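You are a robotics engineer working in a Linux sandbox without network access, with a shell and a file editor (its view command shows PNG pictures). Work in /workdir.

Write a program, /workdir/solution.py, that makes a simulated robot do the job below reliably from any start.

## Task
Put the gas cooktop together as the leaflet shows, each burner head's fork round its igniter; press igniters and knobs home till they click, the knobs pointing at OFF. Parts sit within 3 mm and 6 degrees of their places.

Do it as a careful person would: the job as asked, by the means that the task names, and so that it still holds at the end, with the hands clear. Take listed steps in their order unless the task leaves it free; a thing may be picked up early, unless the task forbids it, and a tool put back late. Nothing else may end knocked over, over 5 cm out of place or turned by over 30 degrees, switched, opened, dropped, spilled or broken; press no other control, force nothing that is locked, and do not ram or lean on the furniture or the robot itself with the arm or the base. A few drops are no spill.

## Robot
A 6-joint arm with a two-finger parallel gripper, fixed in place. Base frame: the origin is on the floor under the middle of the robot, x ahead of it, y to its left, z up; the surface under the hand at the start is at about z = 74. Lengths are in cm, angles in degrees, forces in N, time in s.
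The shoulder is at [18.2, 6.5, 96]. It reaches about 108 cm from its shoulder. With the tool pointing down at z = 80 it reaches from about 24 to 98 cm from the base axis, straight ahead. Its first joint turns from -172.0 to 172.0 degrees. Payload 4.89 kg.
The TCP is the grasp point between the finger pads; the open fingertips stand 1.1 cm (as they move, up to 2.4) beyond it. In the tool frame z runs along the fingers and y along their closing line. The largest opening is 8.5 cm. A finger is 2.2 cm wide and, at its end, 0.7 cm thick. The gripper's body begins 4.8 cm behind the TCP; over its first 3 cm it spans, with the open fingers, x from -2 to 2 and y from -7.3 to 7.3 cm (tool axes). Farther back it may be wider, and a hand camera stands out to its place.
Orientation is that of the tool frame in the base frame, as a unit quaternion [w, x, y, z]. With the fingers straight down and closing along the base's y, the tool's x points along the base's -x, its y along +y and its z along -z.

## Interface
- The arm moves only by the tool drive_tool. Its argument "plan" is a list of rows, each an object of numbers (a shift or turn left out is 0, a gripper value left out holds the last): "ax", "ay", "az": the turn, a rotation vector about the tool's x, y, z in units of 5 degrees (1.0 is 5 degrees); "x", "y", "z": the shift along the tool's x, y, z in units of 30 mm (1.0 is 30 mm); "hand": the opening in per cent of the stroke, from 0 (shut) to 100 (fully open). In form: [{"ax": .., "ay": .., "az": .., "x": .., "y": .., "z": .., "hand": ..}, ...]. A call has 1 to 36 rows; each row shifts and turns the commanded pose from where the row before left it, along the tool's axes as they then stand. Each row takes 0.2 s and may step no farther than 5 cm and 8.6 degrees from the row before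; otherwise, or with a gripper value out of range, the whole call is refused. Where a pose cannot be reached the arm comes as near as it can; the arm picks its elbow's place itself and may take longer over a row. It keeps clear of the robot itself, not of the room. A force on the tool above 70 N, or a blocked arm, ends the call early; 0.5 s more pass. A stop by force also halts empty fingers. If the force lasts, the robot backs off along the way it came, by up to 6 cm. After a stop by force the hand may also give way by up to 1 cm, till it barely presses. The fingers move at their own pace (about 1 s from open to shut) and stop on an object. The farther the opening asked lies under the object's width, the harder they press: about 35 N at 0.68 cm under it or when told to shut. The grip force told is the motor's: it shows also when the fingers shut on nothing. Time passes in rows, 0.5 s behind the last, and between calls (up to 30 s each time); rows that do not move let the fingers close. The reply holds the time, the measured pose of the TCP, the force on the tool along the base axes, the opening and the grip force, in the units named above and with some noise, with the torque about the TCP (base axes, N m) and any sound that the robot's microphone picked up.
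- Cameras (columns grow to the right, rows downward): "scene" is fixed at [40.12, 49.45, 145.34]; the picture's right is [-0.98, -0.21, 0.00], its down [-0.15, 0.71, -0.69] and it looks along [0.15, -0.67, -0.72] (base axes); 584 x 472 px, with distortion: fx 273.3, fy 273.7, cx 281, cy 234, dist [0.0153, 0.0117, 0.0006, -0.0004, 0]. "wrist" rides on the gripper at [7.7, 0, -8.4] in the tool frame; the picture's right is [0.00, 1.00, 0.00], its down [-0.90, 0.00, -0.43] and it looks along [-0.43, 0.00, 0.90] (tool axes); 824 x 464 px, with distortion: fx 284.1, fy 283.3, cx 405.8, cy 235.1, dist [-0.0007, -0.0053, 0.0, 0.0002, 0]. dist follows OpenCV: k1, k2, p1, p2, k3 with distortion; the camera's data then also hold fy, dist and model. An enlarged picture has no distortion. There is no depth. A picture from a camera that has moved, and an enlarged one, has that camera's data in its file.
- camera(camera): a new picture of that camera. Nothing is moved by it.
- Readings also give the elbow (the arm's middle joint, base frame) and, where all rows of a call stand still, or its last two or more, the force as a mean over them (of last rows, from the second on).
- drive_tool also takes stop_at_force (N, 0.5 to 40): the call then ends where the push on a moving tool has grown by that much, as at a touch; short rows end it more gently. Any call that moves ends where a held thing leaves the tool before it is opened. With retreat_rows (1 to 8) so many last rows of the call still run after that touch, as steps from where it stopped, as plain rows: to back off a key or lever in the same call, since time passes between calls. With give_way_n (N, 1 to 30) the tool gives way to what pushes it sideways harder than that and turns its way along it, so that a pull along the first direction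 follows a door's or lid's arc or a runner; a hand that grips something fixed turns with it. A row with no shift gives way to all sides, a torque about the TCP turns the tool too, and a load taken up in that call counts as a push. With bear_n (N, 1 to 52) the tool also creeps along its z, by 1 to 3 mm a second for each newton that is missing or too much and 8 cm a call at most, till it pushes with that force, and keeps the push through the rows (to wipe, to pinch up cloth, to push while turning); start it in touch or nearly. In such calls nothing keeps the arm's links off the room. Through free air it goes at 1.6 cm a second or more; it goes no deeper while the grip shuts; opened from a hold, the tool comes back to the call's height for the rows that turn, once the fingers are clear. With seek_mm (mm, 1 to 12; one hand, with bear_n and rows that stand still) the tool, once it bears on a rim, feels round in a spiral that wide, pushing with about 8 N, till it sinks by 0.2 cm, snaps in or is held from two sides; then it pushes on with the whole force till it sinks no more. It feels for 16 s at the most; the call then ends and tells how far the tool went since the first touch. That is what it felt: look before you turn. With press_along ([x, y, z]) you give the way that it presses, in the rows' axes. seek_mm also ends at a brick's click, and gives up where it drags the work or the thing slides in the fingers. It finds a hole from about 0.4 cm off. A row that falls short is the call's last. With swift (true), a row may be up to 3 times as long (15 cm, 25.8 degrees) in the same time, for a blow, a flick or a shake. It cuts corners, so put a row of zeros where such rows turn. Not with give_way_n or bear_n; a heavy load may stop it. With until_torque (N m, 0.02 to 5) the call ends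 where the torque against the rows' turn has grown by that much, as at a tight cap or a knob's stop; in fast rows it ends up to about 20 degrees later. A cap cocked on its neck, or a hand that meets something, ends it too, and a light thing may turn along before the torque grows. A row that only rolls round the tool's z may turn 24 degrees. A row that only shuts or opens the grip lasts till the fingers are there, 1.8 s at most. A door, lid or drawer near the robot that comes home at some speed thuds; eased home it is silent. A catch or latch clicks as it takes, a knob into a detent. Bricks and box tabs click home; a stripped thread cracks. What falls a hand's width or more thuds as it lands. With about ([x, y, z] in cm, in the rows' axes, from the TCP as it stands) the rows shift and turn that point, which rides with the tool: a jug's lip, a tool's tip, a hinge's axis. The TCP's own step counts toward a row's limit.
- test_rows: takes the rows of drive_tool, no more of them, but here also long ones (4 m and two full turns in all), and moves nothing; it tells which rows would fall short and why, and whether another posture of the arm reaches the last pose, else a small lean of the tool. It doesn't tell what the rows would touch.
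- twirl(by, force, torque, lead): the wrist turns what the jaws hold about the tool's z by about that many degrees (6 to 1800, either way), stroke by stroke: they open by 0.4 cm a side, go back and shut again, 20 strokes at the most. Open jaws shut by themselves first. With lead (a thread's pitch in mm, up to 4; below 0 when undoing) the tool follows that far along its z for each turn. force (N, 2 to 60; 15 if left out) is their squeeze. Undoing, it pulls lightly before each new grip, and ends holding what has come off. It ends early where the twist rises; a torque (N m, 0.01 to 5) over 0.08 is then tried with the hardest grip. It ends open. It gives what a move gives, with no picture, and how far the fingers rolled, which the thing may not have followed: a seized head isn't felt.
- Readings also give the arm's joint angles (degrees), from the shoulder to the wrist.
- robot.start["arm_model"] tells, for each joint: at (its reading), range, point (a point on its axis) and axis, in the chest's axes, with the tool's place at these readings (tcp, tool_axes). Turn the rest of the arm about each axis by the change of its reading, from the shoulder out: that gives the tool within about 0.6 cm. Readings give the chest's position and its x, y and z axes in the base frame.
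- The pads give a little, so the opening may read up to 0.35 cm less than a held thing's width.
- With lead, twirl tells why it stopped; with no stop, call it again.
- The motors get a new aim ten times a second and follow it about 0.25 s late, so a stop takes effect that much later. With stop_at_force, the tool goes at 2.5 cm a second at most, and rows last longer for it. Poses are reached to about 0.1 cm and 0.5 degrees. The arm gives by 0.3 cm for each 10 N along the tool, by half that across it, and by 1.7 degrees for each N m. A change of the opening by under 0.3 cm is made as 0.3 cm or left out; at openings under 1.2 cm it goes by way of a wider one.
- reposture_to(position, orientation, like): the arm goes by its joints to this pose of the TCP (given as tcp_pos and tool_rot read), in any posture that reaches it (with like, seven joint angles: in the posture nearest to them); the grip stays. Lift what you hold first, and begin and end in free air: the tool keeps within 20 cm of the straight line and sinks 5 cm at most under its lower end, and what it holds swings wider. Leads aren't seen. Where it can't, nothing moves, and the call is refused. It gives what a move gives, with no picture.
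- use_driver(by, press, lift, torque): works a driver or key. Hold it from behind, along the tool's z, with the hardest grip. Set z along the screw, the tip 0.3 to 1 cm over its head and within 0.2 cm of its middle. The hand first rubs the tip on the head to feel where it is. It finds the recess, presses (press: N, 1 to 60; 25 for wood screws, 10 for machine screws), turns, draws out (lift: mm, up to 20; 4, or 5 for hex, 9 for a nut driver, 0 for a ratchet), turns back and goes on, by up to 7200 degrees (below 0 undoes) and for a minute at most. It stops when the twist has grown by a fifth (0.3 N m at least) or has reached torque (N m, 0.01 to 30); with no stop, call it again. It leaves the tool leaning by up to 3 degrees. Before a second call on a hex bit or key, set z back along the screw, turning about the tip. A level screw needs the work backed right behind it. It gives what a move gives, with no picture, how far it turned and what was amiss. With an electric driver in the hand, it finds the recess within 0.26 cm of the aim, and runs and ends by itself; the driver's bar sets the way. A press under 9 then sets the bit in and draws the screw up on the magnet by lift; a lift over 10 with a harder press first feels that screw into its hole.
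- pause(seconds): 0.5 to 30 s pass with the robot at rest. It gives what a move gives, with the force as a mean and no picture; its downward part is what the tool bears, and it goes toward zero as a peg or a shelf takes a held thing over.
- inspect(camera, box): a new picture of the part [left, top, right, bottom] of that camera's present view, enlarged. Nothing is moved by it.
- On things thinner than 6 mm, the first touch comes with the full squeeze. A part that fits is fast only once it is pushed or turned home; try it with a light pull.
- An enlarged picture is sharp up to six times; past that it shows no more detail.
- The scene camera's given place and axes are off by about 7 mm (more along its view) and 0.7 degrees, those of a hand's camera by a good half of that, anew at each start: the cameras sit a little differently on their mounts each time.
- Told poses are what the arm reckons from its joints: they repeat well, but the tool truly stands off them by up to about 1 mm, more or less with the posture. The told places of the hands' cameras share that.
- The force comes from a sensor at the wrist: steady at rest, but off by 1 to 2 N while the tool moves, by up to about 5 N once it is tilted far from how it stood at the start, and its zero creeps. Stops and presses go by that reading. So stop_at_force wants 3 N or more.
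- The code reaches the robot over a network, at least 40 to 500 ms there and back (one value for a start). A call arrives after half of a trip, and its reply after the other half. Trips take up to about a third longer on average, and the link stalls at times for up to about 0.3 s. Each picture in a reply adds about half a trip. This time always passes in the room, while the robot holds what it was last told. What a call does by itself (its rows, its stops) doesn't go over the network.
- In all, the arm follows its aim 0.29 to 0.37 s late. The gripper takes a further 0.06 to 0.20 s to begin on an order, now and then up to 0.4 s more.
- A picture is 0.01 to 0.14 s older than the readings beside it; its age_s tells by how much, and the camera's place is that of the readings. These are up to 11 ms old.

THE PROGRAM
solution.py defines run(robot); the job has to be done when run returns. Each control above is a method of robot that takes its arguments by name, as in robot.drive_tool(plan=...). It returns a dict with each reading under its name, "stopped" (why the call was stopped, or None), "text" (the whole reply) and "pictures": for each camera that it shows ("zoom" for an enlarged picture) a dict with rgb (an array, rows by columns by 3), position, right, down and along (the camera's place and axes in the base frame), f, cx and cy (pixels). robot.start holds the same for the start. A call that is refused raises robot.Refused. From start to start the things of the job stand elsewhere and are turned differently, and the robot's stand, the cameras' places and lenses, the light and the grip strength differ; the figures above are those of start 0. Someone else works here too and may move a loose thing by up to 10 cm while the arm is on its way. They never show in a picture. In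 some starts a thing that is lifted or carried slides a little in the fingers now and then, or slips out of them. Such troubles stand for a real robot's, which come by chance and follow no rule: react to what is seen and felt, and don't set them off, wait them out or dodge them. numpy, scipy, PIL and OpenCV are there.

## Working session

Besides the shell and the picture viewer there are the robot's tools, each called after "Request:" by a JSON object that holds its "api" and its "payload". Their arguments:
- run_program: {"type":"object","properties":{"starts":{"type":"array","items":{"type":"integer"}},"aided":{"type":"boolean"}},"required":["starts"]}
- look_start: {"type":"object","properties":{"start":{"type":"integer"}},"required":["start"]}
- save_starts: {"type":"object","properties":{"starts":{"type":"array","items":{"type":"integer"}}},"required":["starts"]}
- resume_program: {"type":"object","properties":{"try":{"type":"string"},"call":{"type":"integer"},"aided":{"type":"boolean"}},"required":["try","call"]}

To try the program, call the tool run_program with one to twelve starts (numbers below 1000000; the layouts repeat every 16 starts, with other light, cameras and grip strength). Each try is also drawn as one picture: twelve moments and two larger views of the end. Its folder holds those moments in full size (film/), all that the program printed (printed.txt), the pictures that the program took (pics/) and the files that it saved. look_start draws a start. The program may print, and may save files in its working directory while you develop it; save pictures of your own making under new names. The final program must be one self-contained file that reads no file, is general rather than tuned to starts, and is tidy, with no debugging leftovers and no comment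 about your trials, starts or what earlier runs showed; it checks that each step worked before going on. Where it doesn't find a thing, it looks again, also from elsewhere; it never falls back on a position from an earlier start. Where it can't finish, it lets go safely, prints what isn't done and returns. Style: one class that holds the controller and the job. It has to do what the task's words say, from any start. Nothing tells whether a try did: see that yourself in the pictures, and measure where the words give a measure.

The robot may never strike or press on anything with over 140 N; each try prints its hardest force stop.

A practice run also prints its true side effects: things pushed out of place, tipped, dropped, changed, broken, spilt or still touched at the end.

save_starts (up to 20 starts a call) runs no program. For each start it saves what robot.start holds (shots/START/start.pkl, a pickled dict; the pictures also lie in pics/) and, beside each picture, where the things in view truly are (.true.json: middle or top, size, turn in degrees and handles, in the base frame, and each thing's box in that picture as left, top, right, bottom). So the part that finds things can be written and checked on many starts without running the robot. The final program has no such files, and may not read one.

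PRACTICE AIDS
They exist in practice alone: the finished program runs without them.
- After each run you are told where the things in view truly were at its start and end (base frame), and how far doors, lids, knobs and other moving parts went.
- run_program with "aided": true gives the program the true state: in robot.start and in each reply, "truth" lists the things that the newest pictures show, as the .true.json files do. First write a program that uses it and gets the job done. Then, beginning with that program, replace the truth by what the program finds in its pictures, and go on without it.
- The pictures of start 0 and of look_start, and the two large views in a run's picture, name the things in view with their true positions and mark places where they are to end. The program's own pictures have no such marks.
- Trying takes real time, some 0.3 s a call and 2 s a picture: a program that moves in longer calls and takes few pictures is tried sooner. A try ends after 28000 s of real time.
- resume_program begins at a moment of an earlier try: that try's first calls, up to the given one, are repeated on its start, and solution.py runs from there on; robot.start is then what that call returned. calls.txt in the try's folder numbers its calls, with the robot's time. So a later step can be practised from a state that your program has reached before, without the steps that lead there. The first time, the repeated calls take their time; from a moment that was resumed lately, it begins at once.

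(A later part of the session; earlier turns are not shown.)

```bash
cd /workdir; cat src/c_see.py
```

```text
    # ------------------------------------------------------------ pictures

    @staticmethod
    def picture(data):
        axes = np.column_stack([data["right"], data["down"], data["along"]])
        rgb = np.asarray(data["rgb"], np.float32)
        return Record(told=pose(data["position"], turn_of(axes)), size=np.array(rgb.shape[1::-1]),
                      focal=np.array([data["f"], data.get("fy", data["f"])]),
                      centre=np.array([data["cx"], data["cy"]]),
                      dist=np.array(data.get("dist", np.zeros(5)), float),
                      colour=cv2.GaussianBlur(np.log(rgb + 25), (0, 0), 0.7),
                      tone=cv2.GaussianBlur(1.3 * np.log(rgb + 80), (0, 0), 0.7))

    def snap(self, points=None):
        """A picture of the hand camera, enlarged so that it just shows the points."""
        size = self.lens.size
        zoom = 1
        if points is not None:
            pixels = to_pixels(self.lens, carry(inv(self.tool @ self.mount @ self.mount_error), points))
            low, high = np.clip(pixels.min(0), 0, size), np.clip(pixels.max(0), 0, size)
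            zoom = min(6, (size / np.maximum(high - low, 1)).min())
        if zoom < 1.15:
            data = self.robot.camera(camera="wrist")["pictures"]["wrist"]
        else:
            corner = np.clip((low + high - size / zoom) / 2, 0, size - size / zoom)
            frame = [int(value) for value in (*corner, *(corner + size / zoom))]
            data = self.robot.inspect(camera="wrist", box=frame)["pictures"]["zoom"]
        picture = self.picture(data)
        picture.tool = picture.told @ inv(self.mount)
        picture.width = self.width
        return picture

    def eye(self, picture):
        return picture.told @ self.mount_error

    def screens(self, picture, without=None):
        """What may hide a thing in the picture: the hand, its load and all else but that thing."""
        found = [(hand_shape(picture.width), picture.tool @ self.fingers)]
        if self.held is not None and self.held is not without:
            found.append((KINDS[self.held.name].shape, picture.tool @ self.held.in_hand))
        return found + self.solids(without)

    def hidden(self, picture, points, screens):
        eye = self.eye(picture)[:3, 3]
        rays, distance = unit(points - eye), norm(points - eye, axis=1)
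        covered = np.zeros(len(points), bool)
        for shape, place in screens:
            covered |= cast(shape, carry(inv(place), eye), rays @ place[:3, :3]) < distance - 0.3
        return covered

    def viewpoint(self, point, distance, azimuth, tilt, above=14):
        """The tool pose from which the point shows that far above the picture's middle."""
        sight = facing(azimuth, tilt)[:3, 2]
        tool = facing(azimuth, tilt + above - between(self.mount[:3, 2], UP))
        tool[:3, 3] = point - distance * sight - tool[:3, :3] @ self.mount[:3, 3]
        return tool

    def view(self, point, distance, turn=0, tilts=(8, 18, 28, 38, 48)):
        """Takes the camera to look at a point, with the first of the tilts that the arm allows."""
        outward = heading(point - self.arm.base)
        self.map_heights()
        for tilt, swerve in product(tilts, (turn, turn / 2, turn - 25, turn + 25)):
            target = self.viewpoint(point, distance, outward + swerve, tilt)
            if self.posture(target).fits and self.room(target, self.skin()) > 1 and self.travel(target):
                return True
        return False

    @staticmethod
    def around(point, radius, height=0.0):
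        rim = circle(np.asarray(point, float), radius, radius / 2)[0]
        return np.vstack([rim, rim + height * UP])

    # ------------------------------------------------------------ fitting models

    def trace(self, scene, values, reach, gap):
        """Compares a model's edges with its picture, for small changes of the values."""
        picture, shape, place, screens = scene
        to_camera = inv(self.eye(picture))
        seen = to_camera @ place(values)
        points, tangents, outline = edges_of(shape, inv(seen)[:3, 3], gap)
        pixels = to_pixels(picture, carry(seen, points))
        keep = inside(picture, pixels) & (carry(seen, points)[:, 2] > 3)
        keep[keep] = ~self.hidden(picture, carry(place(values), points[keep]), screens)
        if keep.sum() < 12:
            return None
        points, pixels = points[keep], pixels[keep]
        along = unit(to_pixels(picture, carry(seen, points + 0.01 * tangents[keep])) - pixels)
        normals = along[:, ::-1] * (1, -1)
        slopes = [to_pixels(picture, carry(to_camera @ place(values + 1e-3 * step), points)) - pixels
                  for step in np.eye(len(values))]
        scale = picture.focal[0] / np.median(carry(seen, points)[:, 2])
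        offsets, weights = edges_across(picture, pixels, normals, int(reach * scale) + 4)
        order = np.argsort(-weights, axis=1)[:, :max(4, weights.shape[1] // 6)]
        return Record(slopes=np.column_stack([(s * normals).sum(1) for s in slopes]) / 1e-3,
                      offsets=np.take_along_axis(offsets, order, 1), scale=scale,
                      weights=np.take_along_axis(weights, order, 1), outline=outline[keep],
                      shown=keep[outline].mean() if outline.any() else 0.0)

    @staticmethod
    def agreement(trace, change, blur):
        """For each model point: how well an edge backs it, and where that edge lies."""
        blur = max(0.9, blur * trace.scale)
        misses = (trace.offsets - (trace.slopes @ change)[:, None]) / blur
        pulls = trace.weights * np.exp(-0.5 * misses ** 2)
        return pulls.max(1), (pulls * trace.offsets).sum(1) / (pulls.sum(1) + 1e-9), blur

    def settle(self, traces, values, change, spread, blurs):
        for blur in blurs:
            matrix, vector = np.diag(spread ** -2.0), -values / spread ** 2
            for trace in traces:
                backing, offsets, width = self.agreement(trace, change, blur)
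                weights = backing * (1 + trace.outline) * 40 / len(backing) / width ** 2
                matrix = matrix + (trace.slopes.T * weights) @ trace.slopes
                vector = vector + (trace.slopes.T * weights) @ offsets
            change = np.linalg.solve(matrix, vector)
        return change

    def merit(self, traces, change, blur):
        return np.mean([np.average(self.agreement(trace, change, blur)[0], weights=1 + trace.outline)
                        for trace in traces])

    def align(self, scenes, spread, reach, gap):
        """Finds the values that lay the models on their pictures; edges may be off by reach."""
        spread = np.array(spread, float)
        values = np.zeros(len(spread))
        guesses = np.random.default_rng(0).uniform(-2, 2, (500, len(spread))) * spread
        for stage, window in enumerate((reach, reach / 3, 0.06, 0.04)):
            traces = [self.trace(scene, values, window, gap * (2 if stage == 0 else 1))
                      for scene in scenes]
            traces = [trace for trace in traces if trace is not None]
            if not traces:
                return values, Record(outline=0.0, inner=0.0, shown=0.0)
            starts = [np.zeros(len(spread))]
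            if stage == 0:
                starts += sorted(guesses, key=lambda guess: -self.merit(traces, guess, window / 6))[:5]
            blurs = np.geomspace(window / (6 if stage == 0 else 4), max(0.01, window / 25), 10)
            changes = [self.settle(traces, values, start, spread, blurs) for start in starts]
            change = max(changes, key=lambda c: self.merit(traces, c, blurs[-1])
                         - 0.004 * (((values + c) / spread) ** 2).sum())
            values = values + change
        backing = np.concatenate([self.agreement(trace, change, 0.035)[0] for trace in traces]) > 0.3
        outline = np.concatenate([trace.outline for trace in traces])
        return values, Record(outline=backing[outline].sum() / max(1, outline.sum()),
                              inner=backing[~outline].sum() / max(1, (~outline).sum()),
                              shown=np.mean([trace.shown for trace in traces]))

    def fit(self, views, shape, guess, spread, reach, frame, gap=0.15):
        """Fits a pose to (picture, screens) pairs.

        spread tells how far it may shift along and turn about the frame's axes.
        """
        free, relative = np.flatnonzero(spread), inv(frame) @ guess

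        def place(values):
            change = np.zeros(6)
            change[free] = values
            return frame @ pose(change[:3], change[3:]) @ relative

        scenes = [(picture, shape, place, screens) for picture, screens in views]
        values, quality = self.align(scenes, np.array(spread)[free], reach, gap)
        return place(values), quality

    def fit_part(self, pictures, name, guess, spread, reach, thing=None, frame=None):
        """Fits a part's pose; returns it and a score from 0 to 2."""
        model = KINDS[name]
        frame = pose(carry(guess, middle_of(name))) if frame is None else frame
        views = [(picture, self.screens(picture, thing)) for picture in pictures]
        place, quality = self.fit(views, model.shape, guess, spread, reach, frame, 0.035 * model.radius + 0.025)
        if name == "knob" and sum(self.mark_shows(picture, place) for picture in pictures) < -0.05:
            place = place @ spin(180)
        plausible = (quality.outline > 0.3 and quality.shown > (0.45 if thing is None else 0.2)
                     and (thing is not None or self.colour_fits(pictures[0], name, place)))
        if plausible and thing is not None and model.colour == "brass":
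            place = place @ spin(self.port_turn(*views[0], model, place))
            turn = 0 if thing is self.held else self.fork_turn(*views[0], model, place)
            place, plausible = place @ spin(turn or 0), turn is not None or not thing.flat
        return place, (quality.outline + quality.inner) * plausible

    def port_turn(self, picture, screens, model, place):
        """The small turn that lays a burner head's flame ports on the dark spots round its crown."""
        seen, angles = inv(self.eye(picture)) @ place, np.radians(np.arange(0, 360, 0.5))
        out = np.column_stack([np.cos(angles), np.sin(angles), 0 * angles])
        points = (model.radius - 0.01) * out + 1.65 * UP
        pixels = to_pixels(picture, carry(seen, points))
        shows = (inside(picture, pixels) & ((unit(inv(seen)[:3, 3] - points) * out).sum(1) > 0.2)
                 & ~self.hidden(picture, carry(place, points), screens))
        light = sample(picture.colour, pixels[None])[0, :, 0]
        dark = np.clip(median_filter(light, 25, mode="wrap") - light, 0, 0.4) * shows
        wave = dark @ np.exp(1j * PORTS * angles)
        return np.angle(wave, deg=True) / PORTS if abs(wave) > max(1.5, 0.5 * dark.sum()) else 0.0

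    def fork_turn(self, picture, screens, model, place):
        """The turn, by whole ports, at which a burner head's fork shows; None where it does not."""
        turns, merits = np.arange(PORTS) * 360 / PORTS, []
        for turn in turns:
            scene = picture, model.shape[1:], lambda _: place @ spin(turn), screens + [(model.shape[:1], place)]
            trace = self.trace(scene, np.zeros(1), 0.05, 0.08)
            shows = trace is not None and trace.shown > 0.15
            merits.append(self.merit([trace], np.zeros(1), 0.04) if shows else 0)
        second, best = np.sort(merits)[-2:]
        return turns[np.argmax(merits)] if best > max(0.35, 1.45 * second) else None

    def fit_resting(self, picture, name, guess, reach, thing=None):
        """Fits a part that rests on a level top."""
        model = KINDS[name]
        turning = model.period > 0 or guess[2, 2] < 0.5
        spread = (reach / 2, reach / 2, 0.04, 0, 0, min(8, 25 * reach / model.radius) * turning)
        return self.fit_part([picture], name, guess, spread, reach, thing)

    # ------------------------------------------------------------ searching a picture

    def explained(self, picture, shape, place, within):
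        """Which of the picture's edge pixels lie on the shape's edges, within so many cm."""
        seen = inv(self.eye(picture)) @ place
        points, tangents, _ = edges_of(shape, inv(seen)[:3, 3], within)
        a, b = (to_pixels(picture, carry(seen, p)) for p in (points, points + 0.01 * tangents))
        reach = 1 + within * picture.focal[0] / norm(seen[:3, 3])

        def key(pixels, directions):
            double = np.radians(2 * heading(directions.T))
            return np.column_stack([pixels / reach, np.cos(double), np.sin(double)])

        return cKDTree(key(a, b - a)).query(key(*picture.edges), distance_upper_bound=1)[0] < 1

    def index_edges(self, picture, solids):
        """Notes the picture's edges that neither the hand nor the solids explain, and the rays to them."""
        eye, hand = self.eye(picture), self.screens(picture)[0]
        pixels, directions = picture.edges = edge_pixels(picture)
        rays = [to_rays(picture, p) @ eye[:3, :3].T for p in (pixels, pixels + directions)]
        keep = (rays[0][:, 2] < -0.2) & ~self.hidden(picture, eye[:3, 3] + 200 * rays[0], [hand] + self.fixtures)
        for shape, place in solids:
            keep &= ~self.explained(picture, shape, place, 0.12)
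        picture.edges = pixels[keep], directions[keep]
        picture.rays, picture.layers = [ray[keep] for ray in rays], {}

    def evidence(self, pictures, name, place):
        """The length of the noted edges that a part in that pose explains, in parts of its girth."""
        lengths = [self.explained(picture, KINDS[name].shape, place, 0.05).sum() / picture.focal[0]
                   * norm((self.eye(picture) - place)[:3, 3]) for picture in pictures]
        return np.mean(lengths) / (2 * np.pi * KINDS[name].radius)

    def proposals(self, picture, stencils, centre, radius, cell, count):
        """The poses, at the centre's height, in which the stencils meet most edges, as (share, pose)."""
        pad, span = int(max(12, norm(stencils[0][1][:, :2], axis=1).max() + 1) / cell), int(2 * radius / cell)
        corner, eye = centre[:2] - radius - pad * cell, self.eye(picture)[:3, 3]
        layers = picture.layers.setdefault((cell, span, *corner), {})

        def layer(floor):
            if floor not in layers:
                a, b = (eye[:2] + ray[:, :2] / ray[:, 2:] * (floor * 0.3 - eye[2]) for ray in picture.rays)
                cells = np.round((a - corner) / cell).astype(int)
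                on = ((cells >= 0) & (cells < span + 2 * pad)).all(1)
                maps = np.zeros((BINS, span + 2 * pad, span + 2 * pad), np.float32)
                for lean in (-0.25, 0.25):
                    bins = np.round(heading((b - a).T) / 180 * BINS + lean).astype(int) % BINS
                    maps[bins[on], cells[on, 0], cells[on, 1]] = 1
                maps = np.array([np.maximum(m, 0.7 * cv2.dilate(m, np.ones((3, 3)))) for m in maps])
                layers[floor] = (100 * (maps - 0.7 * maps.mean(0))).astype(np.int8)
            return layers[floor]

        best, winner = np.full((span, span), -1, np.float32), np.zeros((span, span), int)
        for index, (_, rows) in enumerate(stencils):
            rows = (rows + (0, 0, 0, centre[2], centre[2])) / (cell, cell, 180 / BINS, 0.3, 0.3)
            total = np.zeros((span, span), np.int16)
            for i, j, k, low, high in np.round(rows).astype(int).tolist():
                window = (k % BINS, slice(pad + i, pad + i + span), slice(pad + j, pad + j + span))
                total += layer(low)[window] if low == high else np.maximum(layer(low)[window],
                                                                            layer(high)[window])
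            straightness = abs(np.exp(2j * np.pi * rows[:, 2] / BINS).mean())
            share = total * np.float32((1 - 0.5 * straightness) / 100 / len(rows))
            winner[share > best] = index
            best = np.maximum(best, share)
        peaks = np.argwhere((best == cv2.dilate(best, np.ones((9, 9)))) & (best > 0.22))
        peaks = sorted(map(tuple, peaks), key=lambda peak: -best[peak])[:count]
        return [(best[peak], pose((*(corner + np.add(peak, pad) * cell), centre[2])) @ stencils[winner[peak]][0])
                for peak in peaks]

    def pins(self, picture, level):
        """The places on a level top at which an igniter's brass pin may lie."""
        eye = self.eye(picture)
        height = eye[2, 3] - level - 0.6
        middle = eye[:3, :3] @ to_rays(picture, picture.size / 2)[0]
        specks = brass_specks(picture, picture.focal[0] * -middle[2] / height)
        rays = to_rays(picture, specks) @ eye[:3, :3].T if len(specks) else []
        return [pose((*(eye[:2, 3] - ray[:2] / ray[2] * height), level)) for ray in rays if ray[2] < -0.3]

    def colour_fits(self, picture, name, place):
        """Whether the thing, taken to lie there, shows its kind's colour."""
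        model, eye = KINDS[name], self.eye(picture)
        seen = inv(eye) @ place
        outline = to_pixels(picture, carry(seen, edges_of(model.shape, inv(seen)[:3, 3], 0.3)[0]))
        middle, half = (outline.max(0) + outline.min(0)) / 2, np.ptp(outline, axis=0) * 0.6
        pixels = middle + half * np.mgrid[-1:1:60j, -1:1:60j].reshape(2, -1).T
        pixels = pixels[inside(picture, pixels)]
        if len(pixels) < 100:
            return False
        rays = to_rays(picture, pixels) @ seen[:3, :3]
        distance = cast(model.shape, inv(seen)[:3, 3], rays)
        points = inv(seen)[:3, 3] + rays * np.minimum(distance, 50)[:, None]
        clear = ~self.hidden(picture, carry(place, points), self.screens(picture)[:1])
        on, off = np.isfinite(distance) & clear, np.isinf(distance) & clear
        if on.sum() < 30 or off.sum() < 30:
            return False
        red, green, blue = sample(picture.colour, pixels[None])[0].T
        light, yellow, greenish = (red + green + blue) / 3, red - blue, green - (red + blue) / 2
        dark = np.percentile(light[on], 10) - np.percentile(light[off], 70)
        if model.colour == "white":
            pin, body = on & (points[:, 2] < -0.05), on & (points[:, 2] > 0.05)
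            return (pin.any() and body.any() and np.median(yellow[body]) < 0.5
                    and np.median(yellow[pin]) > np.median(yellow[body]) + 0.25
                    and np.median(light[body]) > np.median(light[pin]))
        if model.colour == "brass":
            return np.percentile(yellow[on], 90) > 0.5
        if model.colour == "wood":
            return np.median(light[on]) > np.median(light[off]) - 0.2 and np.median(yellow[on]) > 0.05
        plain = np.median(yellow[on]) < 0.5 and abs(np.median(greenish[on])) < 0.15
        return plain and (model.colour == "chrome" or dark < -0.2)

    def mark_shows(self, picture, place):
        """How much brighter a knob's fin is where its mark should be than at its other end."""
        seen = inv(self.eye(picture)) @ place
        grid = np.array([(x, y, 2.985) for x in (-0.36, 0, 0.36) for y in np.linspace(0.5, 1.5, 6)])
        stripes = []
        for end in (1, -1):
            light = sample(picture.colour, to_pixels(picture, carry(seen, grid * (1, end, 1)))[None])
            left, middle, right = light.mean(-1).reshape(3, -1)
            stripes.append(np.median(middle - (left + right) / 2))
        return stripes[0] - stripes[1]

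    def lying_igniters(self, picture, level):
        """The poses on a level top in which an igniter would give the picture's colours."""
        guesses = [pin @ spin(turn) @ KINDS["igniter"].rest for pin in self.pins(picture, level)
                   if self.vacant(pin, 0.3) for turn in range(0, 360, 24)]
        return [guess for guess in guesses if self.colour_fits(picture, "igniter", guess)]

    def scan(self, picture, centre, radius):
        """What the picture seems to show lying flat on the table, as (score, name, pose)."""
        self.index_edges(picture, self.solids())
        found = []
        for name, model in KINDS.items():
            if name == "igniter":
                guesses = self.lying_igniters(picture, centre[2])
            else:
                stencils = turned(stencil_of(model.shape), model.period, 3 if model.period < 360 else 12)
                guesses = [guess for _, guess in self.proposals(picture, stencils, centre, radius, 0.2,
                                                                model.count + 4)]
            for guess in guesses:
                if self.vacant(guess, model.radius):
                    place, score = self.fit_resting(picture, name, guess, 0.5)
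                    if score > 1.05:
                        found.append((score, name, place))
        return found

    def fit_fallen(self, pictures, name, guess, spread, reach):
        """Fits a part that may lie anyhow; spread is across the first line of sight, along it, and in turn."""
        middle = carry(guess, middle_of(name))
        sight = self.eye(pictures[0])[:3, 3] - middle
        frame = pose(middle, unit(np.cross(UP, sight)) * between(UP, sight))
        across, along, turn = spread
        place, score = self.fit_part(pictures, name, guess, (across, across, along, turn, turn, turn), reach,
                                     frame=frame)
        return Record(place=place, score=score, weight=score and score * self.evidence(pictures, name, place))

    def scan_fallen(self, picture, name, centre, radius):
        """Where the picture seems to show the part, in any attitude and at any height; likeliest first."""
        self.index_edges(picture, self.solids())
        stencils = tumbled(name, self.eye(picture)[:3, 3] - centre)
        cell, guesses = max(0.15, KINDS[name].radius / 15), []
        for height in (1.5, 4, 6.5, 9):
            guesses += self.proposals(picture, stencils, centre + height * UP, radius, cell, 8)
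        guesses = [guess for _, guess in sorted(guesses, key=lambda entry: -entry[0])[:24]]
        if name == "igniter":
            guesses += [guess for height in (0, DECK + 0.4)
                        for guess in self.lying_igniters(picture, centre[2] + height)]
        fits = [self.fit_fallen([picture], name, guess, (0.2, 1.0, 5), 0.5) for guess in guesses]
        return sorted((fit for fit in fits if fit.score > 0.8 and fit.weight > 0.3), key=lambda fit: -fit.weight)

    def attitudes(self, picture, name, rough):
        """The few poses near a rough one that explain a close picture best."""
        self.index_edges(picture, self.solids())
        middle, guesses = carry(rough, middle_of(name)), [(1, rough)]
        for stencil in tumbled(name, self.eye(picture)[:3, 3] - middle):
            guesses += self.proposals(picture, [stencil], middle, 2, max(0.08, KINDS[name].radius / 18), 1)
        guesses.sort(key=lambda entry: -entry[0])
        fits = [self.fit_fallen([picture], name, guess, (0.15, 1.0, 5), 0.4) for _, guess in guesses[:40]]
        best, axes = [], (2,) if KINDS[name].period == 0 else (0, 2)
        for fit in sorted(fits, key=lambda fit: -fit.weight):
            if fit.score > 0.8 and all(max(between(fit.place[:3, k], other[:3, k]) for k in axes) > 7
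                                       for other in best):
                best.append(fit.place)
        return best[:7]

    def triangulate(self, pictures, name, guesses):
        """The guess that fits two pictures best and rests on something without sinking into it."""
        self.index_edges(pictures[1], self.solids())
        fits = []
        for guess in guesses:
            fit = self.fit_fallen(pictures, name, guess, (0.02, 1.2, 0.3), 1.6)
            for spread, reach in (((0.15, 0.3, 5), 0.6), ((0.08, 0.1, 2), 0.25)):
                fit = max(fit, self.fit_fallen(pictures, name, fit.place, spread, reach), key=lambda f: f.weight)
            hull = carry(fit.place, hull_of(name))
            if self.headroom(hull, FAIR) < 0.4 and self.headroom(hull, SUNK) > -0.35:
                fits.append(fit)
        return max(fits, key=lambda fit: fit.weight, default=Record(score=0))

    def vacant(self, place, radius):
        """Whether a thing could lie there: not within the cooktop, and not where another is known."""
        x, y, z = carry(inv(self.hob), place[:3, 3])
        return (not (z < -1 and abs(x) < 17 and abs(y) < 12.2)
                and all(norm(thing.pose[:3, 3] - place[:3, 3]) > 0.7 * (radius + KINDS[thing.name].radius)
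                        for thing in self.things if thing is not self.held))

    # ------------------------------------------------------------ the cooktop and the leaflet

    def move_hob(self, place):
        for thing in self.things:
            if thing.seat:
                thing.pose = place @ inv(self.hob) @ thing.pose
        self.hob = place

    def find_hob(self):
        """Looks round from above the table until the cooktop shows."""
        stencils = turned(stencil_of(HOB)[::2], 360, 2.5)
        for azimuth in (0, -40, 40, -80, 80):
            point = carry(spin(azimuth), (75, 0, TABLE))
            if not self.travel(self.viewpoint(point, 50, azimuth, 30, above=12)):
                continue
            picture = self.snap()
            self.index_edges(picture, [])
            for _, guess in self.proposals(picture, stencils, point + DECK * UP, 55, 0.4, 3):
                screens = self.screens(picture)[:1] + [(KINDS[thing.name].shape, guess @ thing.seat.place)
                                                       for thing in self.things if thing.seat]
                place, quality = self.fit([(picture, screens)], HOB, guess, (0.4, 0.4, 0.5, 0, 0, 1.2), 1.0,
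                                          guess, gap=0.4)
                if quality.inner > 0.55 and quality.shown > 0.3:
                    self.move_hob(place)
                    return True
        return False

    def calibrate(self):
        """Fits the cooktop's pose and the camera's true seat on the hand to several views."""
        middle, corners = self.hob[:3, 3], carry(self.hob, list(product((-18, 18), (-13, 13), (0,))))
        ahead, pictures = heading(middle - self.arm.base), []
        for turn, tilt in ((0, 42), (-65, 12), (0, 5), (70, 35), (125, 12)):
            target = self.viewpoint(middle, 33, ahead + turn, tilt, above=10)
            if self.posture(target).fits and self.travel(target):
                pictures.append(self.snap(corners))
        if len(pictures) < 3:
            return False
        for reach in (1.0, 0.2):
            hob = self.hob

            def seen_by(picture):
                eye = self.eye(picture)
                return lambda v: (eye @ inv(eye @ pose(v[4:7], v[7:])) @ hob @ pose(v[:3], (0, 0, v[3])))

            scenes = [(p, HOB, seen_by(p), self.screens(p, HOB)) for p in pictures]
            spread = np.array([0.3, 0.3, 0.3, 0.5, 0.25, 0.25, 0.25, 0.4, 0.4, 0.4])
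            values, quality = self.align(scenes, spread, reach, 0.35)
            self.move_hob(hob @ pose(values[:3], (0, 0, values[3])))
            self.mount_error = self.mount_error @ pose(values[4:7], values[7:])
        return quality.inner > 0.55

    def find_fingers(self):
        """Measures where the open fingers truly stand in the tool's frame."""
        shape = hand_shape(self.width)
        picture = self.snap(carry(self.tool, list(product((-1.2, 1.2), (-5.3, 5.3), (-3, 1.4)))))
        place, quality = self.fit([(picture, [])], shape, picture.tool, (0.1, 0.1, 0.1, 0, 0, 0), 0.3,
                                  picture.tool, gap=0.1)
        shift = inv(picture.tool) @ place
        if quality.outline > 0.5 and norm(shift[:3, 3]) < 0.35:
            self.fingers = shift

    def find_leaflet(self):
        """The leaflet stands behind the cooktop; where it does not show, the hand keeps off that area."""
        point = carry(self.bench, (0, 24, -DECK))
        rims = [carry(LEAFLET_LEAN, line(np.array([-22, 0, z]), np.array([22, 0, z]), 1.5)[0]) for z in (0, 30)]
        stencils = turned(np.array([(x, y, 0, z, z) for x, y, z in np.vstack(rims)]), 360, 1.5)
        for turn in (0, 25, -25):
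            if not self.travel(self.viewpoint(point + 8 * UP, 55, heading(self.bench[:3, 1]) + turn, 45)):
                continue
            picture = self.snap()
            self.index_edges(picture, self.solids())
            fits = [self.fit([(picture, self.screens(picture))], LEAFLET, guess @ LEAFLET_LEAN,
                             (2, 0.6, 0, 0, 0, 1.5), 3.5, guess, gap=0.6)
                    for _, guess in self.proposals(picture, stencils, point, 24, 0.4, 8)]
            fits = [(quality.outline, place) for place, quality in fits if quality.shown > 0.4]
            score, place = max(fits, key=lambda entry: entry[0], default=(0, None))
            if score > 0.6:
                self.fixtures = [(LEAFLET, place)]
                return
        self.fixtures = [(LEAFLET, self.bench @ pose((x, 15, -DECK)) @ LEAFLET_LEAN) for x in (-10, 10)]
```

```bash
cd /workdir; cat dev/mont.py; python3 - <<'E'
import cv2,numpy as np
ims=[cv2.imread('runs/025_start11/fit%03d.jpg'%n) for n in (143,144,217,218)]
cv2.imwrite('v/m.png',np.vstack([np.hstack(ims[:2]),np.hstack(ims[2:])]))
E
```

```text
import sys,pickle,cv2,numpy as np,glob,os
def mont(ims,out,cols=2,names=None,scale=1):
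    ims=[cv2.resize(i,None,fx=scale,fy=scale,interpolation=cv2.INTER_AREA) if scale!=1 else i.copy() for i in ims]
    H=max(i.shape[0] for i in ims);W=max(i.shape[1] for i in ims)
    ims=[np.ascontiguousarray(np.pad(i,((0,H-i.shape[0]),(0,W-i.shape[1]),(0,0)))) for i in ims]
    if names:
        for i,n in zip(ims,names): cv2.putText(i,str(n),(4,14),0,.5,(255,0,255),1)
    while len(ims)%cols: ims.append(np.zeros_like(ims[0]))
    cv2.imwrite(out,np.vstack([np.hstack(ims[i:i+cols]) for i in range(0,len(ims),cols)])[...,::-1])
if __name__=='__main__':
    run,out,cols,scale=sys.argv[1:5]; names=sys.argv[5:]
    ims=[]
    for n in names:
        f=f'{run}/{n}.pkl'
        if os.path.exists(f): im=pickle.load(open(f,'rb'))['pic']['rgb'][::-1,::-1]
        else: im=cv2.imread(glob.glob(f'{run}/pics/{n}*.png')[0])[...,::-1]
        ims.append(np.ascontiguousarray(im))
    mont(ims,out,int(cols),names,float(scale))
```

View /workdir/v/m.png

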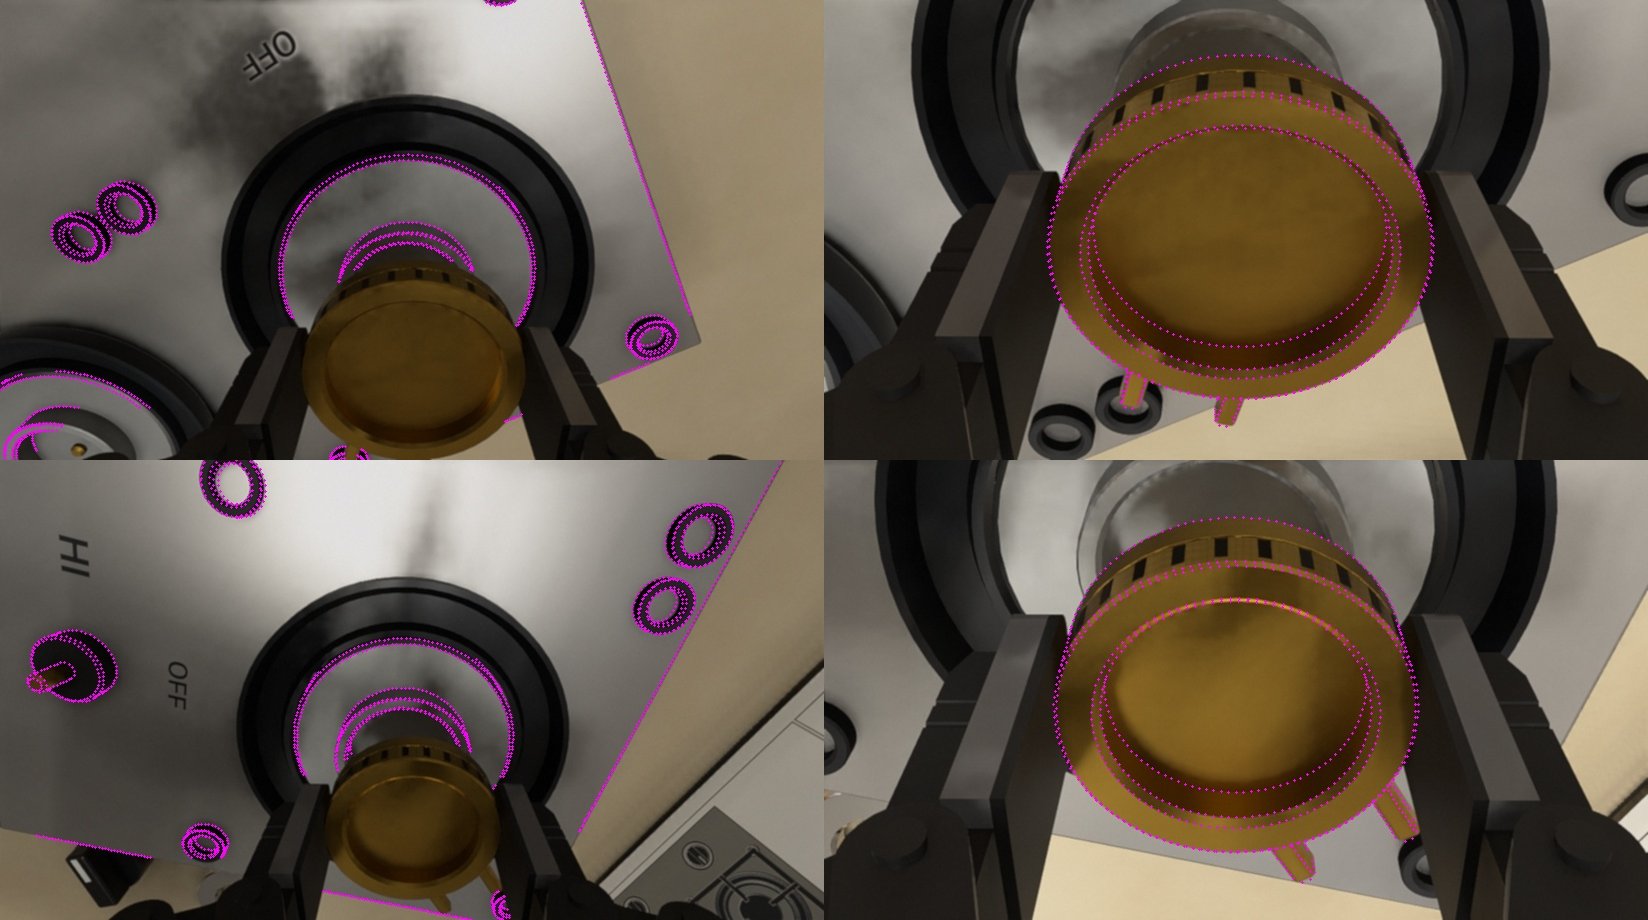

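```bash
cd /workdir; cat src/b_arm.py
```

```text
# ---------------------------------------------------------------- the controller and the job

CELL = 0.1
MAP_CORNER = np.array([-80.0, -50.0])
MAP_SIZE = (1600, 1100)
TIGHT, FAIR, WIDE, SUNK = range(4)
SURE = 1.2
NEAR = (0.1, 0.1, 0.1, 1.5, 1.5, 1.5)
SLANTS = (28, 18, 38, 48)


class Assembler:
    """Drives the arm, keeps track of the things on the table and does the job."""

    def __init__(self, robot):
        self.robot = robot
        self.sounds = ""
        self.pops = []
        self.read(robot.start)
        self.aim = self.tool.copy()
        self.arm = self.measure_arm(robot.start)
        self.lens = self.picture(robot.start["pictures"]["wrist"])
        self.mount = inv(self.tool) @ self.lens.told
        self.mount_error = np.eye(4)
        self.fingers = np.eye(4)
        self.hob = None
        self.bench = None
        self.fixtures = []
        self.things = []
        self.strays = []
        self.ground = None
        self.clicked = []
        self.failed = []
        self.held = None
        self.stamps = {}
        self.heights = None

    # ------------------------------------------------------------ the arm

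    def read(self, reply):
        w, x, y, z = reply["tool_rot"]
        self.tool = pose(reply["tcp_pos"], Rotation.from_quat([x, y, z, w]).as_rotvec(degrees=True))
        self.width = reply["width"]
        self.force = np.array(reply["force"])
        self.sounds += str(reply.get("heard", ""))
        if "pop" in str(reply.get("heard", "")):
            self.pops.append(self.tool[:3, 3])
        self.reply = reply

    @staticmethod
    def measure_arm(start):
        model = start["arm_model"]
        points = np.array(model["point"]) + start["chest position"]
        tcp = np.array(model["tcp"]) + start["chest position"]
        left, along = np.array(model["axis"][1]), np.array(model["tool_axes"][2])
        hand = (tcp - points[5]) @ along
        wrist = tcp - hand * along
        upper, fore = (norm(np.cross(points[b] - points[a], left)) for a, b in ((1, 3), (3, 4)))
        return Record(base=points[0], upper=upper, fore=fore, hand=hand,
                      side=(wrist - points[0]) @ left, link=norm(wrist - points[5]))

    def posture(self, tool):
        """The arm's bend, roll and wrist joints for a tool pose, with the elbow up."""
        arm, along = self.arm, tool[:3, 2]
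        wrist = tool[:3, 3] - arm.hand * along
        offset = wrist - arm.base
        swing = np.arctan2(offset[1], offset[0]) - np.arcsin(min(1, arm.side / norm(offset[:2])))
        out = np.array([np.cos(swing), np.sin(swing), 0])
        left = np.array([-out[1], out[0], 0])
        axis = unit(np.cross(left, along))
        joint = wrist + arm.link * axis
        span = np.hypot((joint - arm.base) @ out, joint[2] - arm.base[2])
        cosine = (span ** 2 - arm.upper ** 2 - arm.fore ** 2) / (2 * arm.upper * arm.fore)
        bend = np.degrees(np.arccos(np.clip(cosine, -1, 1)))
        roll = np.degrees(np.arctan2(np.cross(axis, tool[:3, 0]) @ along, axis @ tool[:3, 0]))
        fits = (10 < bend < 148 and abs(roll) < 168 and abs(left @ along) < 0.88
                and (joint - arm.base) @ out > 15)
        return Record(fits=fits, bend=bend, roll=roll, axis=axis,
                      joints=np.array([wrist, joint, joint - arm.side * left]))

    def leg(self, start, end, step=4.5):
        """Tool poses on a straight line; the wrist rolls the way round that its joint allows."""
        rolls = self.posture(start).roll, self.posture(end).roll
        swing = unit(np.cross(start[:3, 2], end[:3, 2])) * between(start[:3, 2], end[:3, 2])

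        def at(share):
            tool = pose(turn=share * swing) @ start
            tool[:3, 3] = start[:3, 3] + share * (end[:3, 3] - start[:3, 3])
            return tool @ spin(rolls[0] + share * (rolls[1] - rolls[0]) - self.posture(tool).roll)

        count = max(1, int(np.ceil(norm(end[:3, 3] - start[:3, 3]) / step)))
        while True:
            poses = [at(k / count) for k in range(1, count)] + [end]
            worst = max(norm(turn_of(inv(a) @ b)) for a, b in zip([start] + poses, poses))
            if worst < 8.2:
                return poses
            count = int(count * worst / 8) + 1

    def drive(self, poses, **options):
        """Runs through the poses; tells whether the tool got to the last without being stopped."""
        for first in range(0, len(poses), 36):
            rows = []
            for target in poses[first:first + 36]:
                step = inv(self.aim) @ target
                values = [*step[:3, 3] / 3, *turn_of(step) / 5]
                rows.append(dict(zip(("x", "y", "z", "ax", "ay", "az"), map(float, values))))
                self.aim = target
            self.read(self.robot.drive_tool(plan=rows, **options))
            miss = inv(self.aim) @ self.tool
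            astray = norm(miss[:3, 3]) > 0.25 or norm(turn_of(miss)) > 1.2
            if self.reply["stopped"] or astray or "bear_n" in options:
                self.aim = self.tool.copy()
            if self.reply["stopped"] or norm(miss[:3, 3]) > 1.5 or norm(turn_of(miss)) > 5:
                return False
        return True

    def move(self, target, step=4.5, **options):
        return self.drive(self.leg(self.aim, target, step), **options)

    def descend(self, target, heights, **options):
        """Comes down on a pose in stages, each making up for what the arm left of the one before."""
        return all(self.move(self.aim @ inv(self.tool) @ raised(target, height), **options) for height in heights)

    def rise(self, height):
        return self.move(raised(self.aim, height), step=2.0)

    def set_fingers(self, width):
        self.read(self.robot.drive_tool(plan=[{"hand": float(np.clip(width / 8.5 * 100, 0, 100))}]))

    # ------------------------------------------------------------ keeping clear

    def stamp(self, shape, place):
        """A patch of the height map, in the bench's frame, for one shape."""
        local = inv(self.bench) @ place
        key = (id(shape), np.round(local, 3).tobytes())
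        if key not in self.stamps:
            points = carry(local, edges_of(shape, carry(inv(local), local[:3, 3] + (1, 1, 900)), 1)[0])
            low = np.clip((points.min(0)[:2] - 2.5 - MAP_CORNER) / CELL, 0, MAP_SIZE).astype(int)
            high = np.clip((points.max(0)[:2] + 2.5 - MAP_CORNER) / CELL, 0, MAP_SIZE).astype(int)
            cells = np.mgrid[low[0]:high[0], low[1]:high[1]].reshape(2, -1).T
            eye = local[:3, 3] + (0.01, 0.01, 3000)
            rays = unit(np.column_stack([MAP_CORNER + (cells + 0.5) * CELL, np.zeros(len(cells))]) - eye)
            top = eye[2] + rays[:, 2] * cast(shape, carry(inv(local), eye), rays @ local[:3, :3])
            self.stamps[key] = (slice(low[0], high[0]), slice(low[1], high[1])), top.reshape(high - low)
        return self.stamps[key]

    def solids(self, without=None):
        found = [] if self.hob is None or without is HOB else [(HOB, self.hob)]
        return found + self.fixtures + [(KINDS[thing.name].shape, thing.pose) for thing in self.things
                                        if thing is not without and thing is not self.held]

    def map_heights(self, without=None):
        """Height maps of all that is known: grown sideways by three margins, and shrunk."""
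        top = np.full(MAP_SIZE, -DECK, np.float32)
        for shape, place in self.solids(without):
            window, patch = self.stamp(shape, place)
            top[window] = np.maximum(top[window], patch)
        tight, fair = (cv2.getStructuringElement(cv2.MORPH_ELLIPSE, (size, size)) for size in (3, 9))
        self.heights = {TIGHT: cv2.dilate(top, tight), FAIR: cv2.dilate(top, fair),
                        WIDE: cv2.dilate(top, np.ones((31, 31))), SUNK: cv2.erode(top, np.ones((11, 11)))}

    def headroom(self, points, margin):
        """How far the lowest of the points is above the height map."""
        if self.heights is None:
            return points[:, 2].min() - TABLE - DECK - 8
        local = carry(inv(self.bench), points)
        cells = np.clip((local[:, :2] - MAP_CORNER) / CELL, 0, np.array(MAP_SIZE) - 1).astype(int)
        return (local[:, 2] - self.heights[margin][cells[:, 0], cells[:, 1]]).min()

    def wrist_room(self, tool):
        ball = 5.5 * np.array([(0, 0, -1.1), (1, 0, -0.6), (-1, 0, -0.6), (0, 1, -0.6), (0, -1, -0.6)])
        return self.headroom((self.posture(tool).joints[:, None] + ball).reshape(-1, 3), WIDE)

    def possible(self, tool):
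        """Whether the arm reaches the pose with its wrist clear of everything."""
        return self.posture(tool).fits and self.wrist_room(tool) > 0.3

    def crowding(self, tool, skin):
        """0 where the hand has room, 1 where it just fits, infinite where it does not."""
        tips, rest = (carry(tool @ self.fingers, points) for points in skin)
        if self.headroom(tips, TIGHT) < 0 or self.headroom(rest, FAIR) < 0.25 or self.wrist_room(tool) < 0.5:
            return np.inf
        return 0.6 * (self.headroom(tips, FAIR) < 0) + 0.4 * (self.headroom(rest, WIDE) < 0.8)

    def skin(self):
        """Points on the hand and on its load, in the tool frame."""
        width = round(self.width, 1)
        load = [] if self.held is None else [carry(self.held.in_hand, hull_of(self.held.name))]
        return np.vstack([points[::2] for points in hand_points(width, reach_of(width))] + load)

    def room(self, tool, skin):
        return min(self.headroom(carry(tool, skin), WIDE), self.wrist_room(tool))

    def route(self, start, end):
        """A way up, across and down. A load goes just clear of things, so that it cannot fall far."""
        skin = self.skin()
        deck = TABLE + DECK if self.hob is None else self.hob[2, 3]
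        front = [] if self.hob is None else [carry(self.bench, (x, -14, 0)) for x in (0, -22, 22)]
        ways = []
        for via in [None] + front:
            corners = [start, end]
            if via is not None:
                straight = self.leg(start, end, 1.0)
                corners.insert(1, straight[len(straight) // 2].copy())
                corners[1][:2, 3] = via[:2]
            way = [start] + [tool for a, b in zip(corners, corners[1:]) for tool in self.leg(a, b, 1.8)]
            heights = np.array([tool[2, 3] for tool in way])
            clear = heights + [1.4 - self.room(tool, skin) for tool in way]
            if self.held is None:
                above = heights + [deck + 1.5 - carry(tool, skin)[:, 2].min() for tool in way]
                clear = np.maximum.reduce([clear, heights, above])
            clear = np.maximum.reduce([clear, np.r_[clear[1:], heights[-1]], np.r_[heights[0], clear[:-1]]])
            clear = np.minimum(np.maximum.accumulate(clear), np.maximum.accumulate(clear[::-1])[::-1])
            way = [raised(tool, lift) for tool, lift in zip(way, clear - heights)]
            if all(self.posture(tool).fits for tool in way[1:]):
                ways.append((clear.max() + 6 * (via is not None), way + [end]))
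                if (clear - heights).max() < 12:
                    break
        return min(ways, key=lambda entry: entry[0])[1] if ways else None

    def travel(self, target):
        if self.hob is not None:
            self.map_heights()
        way = self.route(self.aim, target) if self.possible(target) else None
        if way is None:
            return False
        poses = [self.aim]
        if self.held is None:
            way = [tool for k, tool in enumerate(way) if k % 2 == 0 or k >= len(way) - 2]
        for tool in way:
            poses += self.leg(poses[-1], tool, 4.5 if self.held is None else 2.5)
        return self.drive(poses[1:])
```

```bash
cd /workdir; sed -n 140,150p runs/025_start11/calls.txt | cut -c1-260; ls runs/025_start11 | head -30 | tr '\n' ' '; cat dev/st.py; grep -h "lower (" runs/025_start1[023]/log.txt | cut -c1-100 | head -50
```

```text
140 259.9 s drive_tool
141 262.1 s drive_tool
142 266.2 s drive_tool
143 266.3 s inspect
144 266.6 s inspect
145 267.7 s drive_tool
146 268.8 s drive_tool
147 272.6 s drive_tool
148 274.9 s drive_tool
149 276.1 s drive_tool
150 277.4 s drive_tool
att110.pkl att170.pkl calls.txt film film.png fit016.jpg fit019.jpg fit020.jpg fit021.jpg fit022.jpg fit023.jpg fit024.jpg fit025.jpg fit026.jpg fit027.jpg fit030.jpg fit031.jpg fit034.jpg fit037.jpg fit038.jpg fit041.jpg fit043.jpg fit050.jpg fit051.jpg fit058.jpg fit060.jpg fit067.jpg fit068.jpg fit075.jpg fit077.jpg # offline state loader
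import sys,pickle,glob,time,json
sys.path.insert(0,'/workdir/dev')
from sol import *
from mont import mont
np.set_printoptions(precision=2,suppress=True,linewidth=150,legacy='1.25')
def state(f):
    d=pickle.load(open(f,'rb')); st=int(f.split('start')[1].split('/')[0].split('_')[0])
    sf=f.rsplit('/',1)[0]+'/start.pkl'
    import os
    a=Assembler(Record(start=pickle.load(open(sf if os.path.exists(sf) else f'/workdir/shots/{st%16}/start.pkl','rb'))))
    a.hob=d['hob']; a.bench=d['bench']; a.mount_error=d['me']; a.fingers=d['fingers']; a.fixtures=[(LEAFLET,p) for p in d['fixtures']]
    a.things=[Record(name=t['name'],pose=t['pose'],flat=t['flat'],seat=None if t['seat'] is None else SEATS[t['seat']]) for t in d['things']]
    a.ground=d.get('ground'); 
    ps=[Record(**p) for p in d.get('pictures',[])]
    for p in ps:
        q=Assembler.picture(dict(rgb=p.rgb,right=(1,0,0),down=(0,1,0),along=(0,0,1),position=(0,0,0),f=1,cx=0,cy=0)); p.tone=q.tone; p.colour=q.colour
    a.map_heights()
    return a,d,ps
def pt(a,m): m=inv(a.hob)@m; return '(%.1f %.1f %.2f tilt %.0f)'%(*m[:3,3],between(m[:3,2],UP))
def draw(a,p,im,shape,place,col=(255,0,255),gap=0.1):
    seen=inv(a.eye(p))@place
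    pts=edges_of(shape,inv(seen)[:3,3],gap)[0]
    for u,v in to_pixels(p,carry(seen,pts)):
        if 0<=u<im.shape[1]-1 and 0<=v<im.shape[0]-1: im[int(round(v)),int(round(u))]=col
def loadpic(a,run,n):
    calls=[int(l.split()[0]) for l in open('/workdir/runs/%s/calls.txt'%run) if l.split()[-1] in('camera','inspect')]
    f=sorted(glob.glob('/workdir/runs/%s/pics/*.png'%run),key=lambda x:int(x.rsplit('/',1)[1].split('_')[0]))[2+calls.index(n)]
    d=json.load(open(f[:-4]+'.json')); d['rgb']=cv2.imread(f)[...,::-1].copy()
    p=Assembler.picture(d); p.rgb=d['rgb']; p.tool=p.told@inv(a.mount); p.width=8.5; return p
#54 lower (True, '(0.02 0.01 0.47|-0.3 -0.2 0.1)', 'Fz', 1.3) 
#71 lower (True, '(0.02 -0.00 0.42|0.0 -0.0 -0.1)', 'Fz', -0.4) 
#99 lower (True, '(0.05 -0.07 0.23|0.7 1.2 0.4)', 'Fz', 22.2) 
#136 lower (True, '(0.05 -0.16 0.05|1.5 0.5 -2.0)', 'Fz', 9.8) 
#153 lower (True, '(0.02 -0.04 0.08|-0.2 -0.3 0.1)', 'Fz', 0.3) 
#170 lower (True, '(0.09 -0.06 0.04|-0.0 -0.2 0.0)', 'Fz', 0.0) 
#187 lower (True, '(0.01 0.08 0.02|0.3 0.3 -0.0)', 'Fz', 0.3) 
#204 lower (True, '(-0.01 -0.00 0.05|0.1 -0.1 -0.3)', 'Fz', 0.3) 
#221 lower (True, '(0.03 -0.08 0.10|-0.2 0.0 -0.1)', 'Fz', -1.8) 
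#238 lower (True, '(0.05 0.04 0.08|-0.1 0.0 -0.0)', 'Fz', -3.1) 
#255 lower (True, '(-0.05 0.00 0.03|-0.2 -0.2 -0.0)', 'Fz', 1.2) 
#272 lower (True, '(-0.04 -0.03 0.06|-0.2 0.1 0.0)', 'Fz', 0.9) 
#294 lower (True, '(0.02 -0.01 0.12|0.3 0.1 0.4)', 'Fz', 13.1) 
#316 lower (True, '(0.05 0.02 0.08|0.1 0.1 -0.0)', 'Fz', 11.9) 
#54 lower (True, '(0.01 0.02 0.50|0.1 0.3 0.4)', 'Fz', 0.5) 
#85 lower (True, '(0.03 0.01 0.49|-0.0 -0.0 0.1)', 'Fz', 0.1) 
#101 lower (True, '(0.02 0.03 -0.05|0.1 -0.1 0.3)', 'Fz', 1.6) 
#120 lower (True, '(-0.04 -0.00 0.02|0.3 0.2 0.1)', 'Fz', 6.6) 
#140 lower (True, '(-0.04 0.03 0.00|-0.1 0.8 0.2)', 'Fz', 6.3) 
#159 lower (True, '(-0.05 0.05 0.04|0.2 0.3 -0.0)', 'Fz', 1.5) 
#178 lower (True, '(-0.09 -0.00 0.08|0.4 0.3 -0.3)', 'Fz', -1.6) 
#195 lower (True, '(0.06 -0.02 0.03|0.0 -0.2 -0.3)', 'Fz', 0.4) 
#212 lower (True, '(0.05 0.05 0.01|0.1 -0.1 -0.2)', 'Fz', 1.2) 
#230 lower (True, '(0.07 0.01 0.06|-0.0 0.0 -0.3)', 'Fz', -1.0) 
#247 lower (True, '(0.00 -0.06 0.06|-0.3 -0.1 0.4)', 'Fz', -2.8) 
#264 lower (True, '(0.03 0.03 0.05|-0.0 0.1 0.0)', 'Fz', 0.5) 
#281 lower (True, '(0.03 0.06 0.05|-0.2 -0.3 0.1)', 'Fz', 0.6) 
#303 lower (True, '(-0.07 -0.03 -0.01|-0.5 0.2 0.3)', 'Fz', 12.5) 
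#323 lower (True, '(-0.07 -0.01 -0.03|-0.0 0.0 -0.0)', 'Fz', 7.1) 
#54 lower (True, '(0.04 0.08 0.57|-0.1 0.1 -0.0)', 'Fz', -0.3) 
#71 lower (True, '(-0.04 0.03 0.48|0.0 -0.2 -0.1)', 'Fz', 2.2) 
#94 lower (True, '(0.04 -0.03 -0.24|0.1 0.5 0.3)', 'Fz', 13.6) 
#110 lower (True, '(0.04 -0.01 0.01|0.2 0.3 0.1)', 'Fz', 0.6) 
#132 lower (True, '(0.08 0.00 -0.23|0.1 0.6 0.6)', 'Fz', 10.0) 
#149 lower (True, '(0.00 0.02 -0.01|-0.0 0.1 0.2)', 'Fz', 0.5) 
#166 lower (True, '(0.04 -0.04 0.00|0.0 0.3 -0.0)', 'Fz', 0.2) 
#183 lower (True, '(0.03 0.01 0.03|0.0 -0.2 -0.2)', 'Fz', 0.4) 
#200 lower (True, '(-0.06 -0.03 0.04|0.2 0.0 -0.2)', 'Fz', 0.5) 
#217 lower (True, '(0.00 0.05 0.07|0.2 0.2 -0.1)', 'Fz', -3.7) 
#234 lower (True, '(0.01 -0.01 0.10|0.2 0.1 0.4)', 'Fz', -2.2) 
#251 lower (True, '(-0.01 -0.03 0.06|-0.2 0.1 -0.3)', 'Fz', 0.3) 
#268 lower (True, '(-0.04 0.00 0.05|0.2 0.1 -0.1)', 'Fz', 0.4) 
#290 lower (True, '(-0.07 0.01 0.02|0.0 0.1 0.0)', 'Fz', 11.8) 
#312 lower (True, '(-0.06 0.06 -0.05|-0.2 0.2 -0.1)', 'Fz', 10.2) 
```

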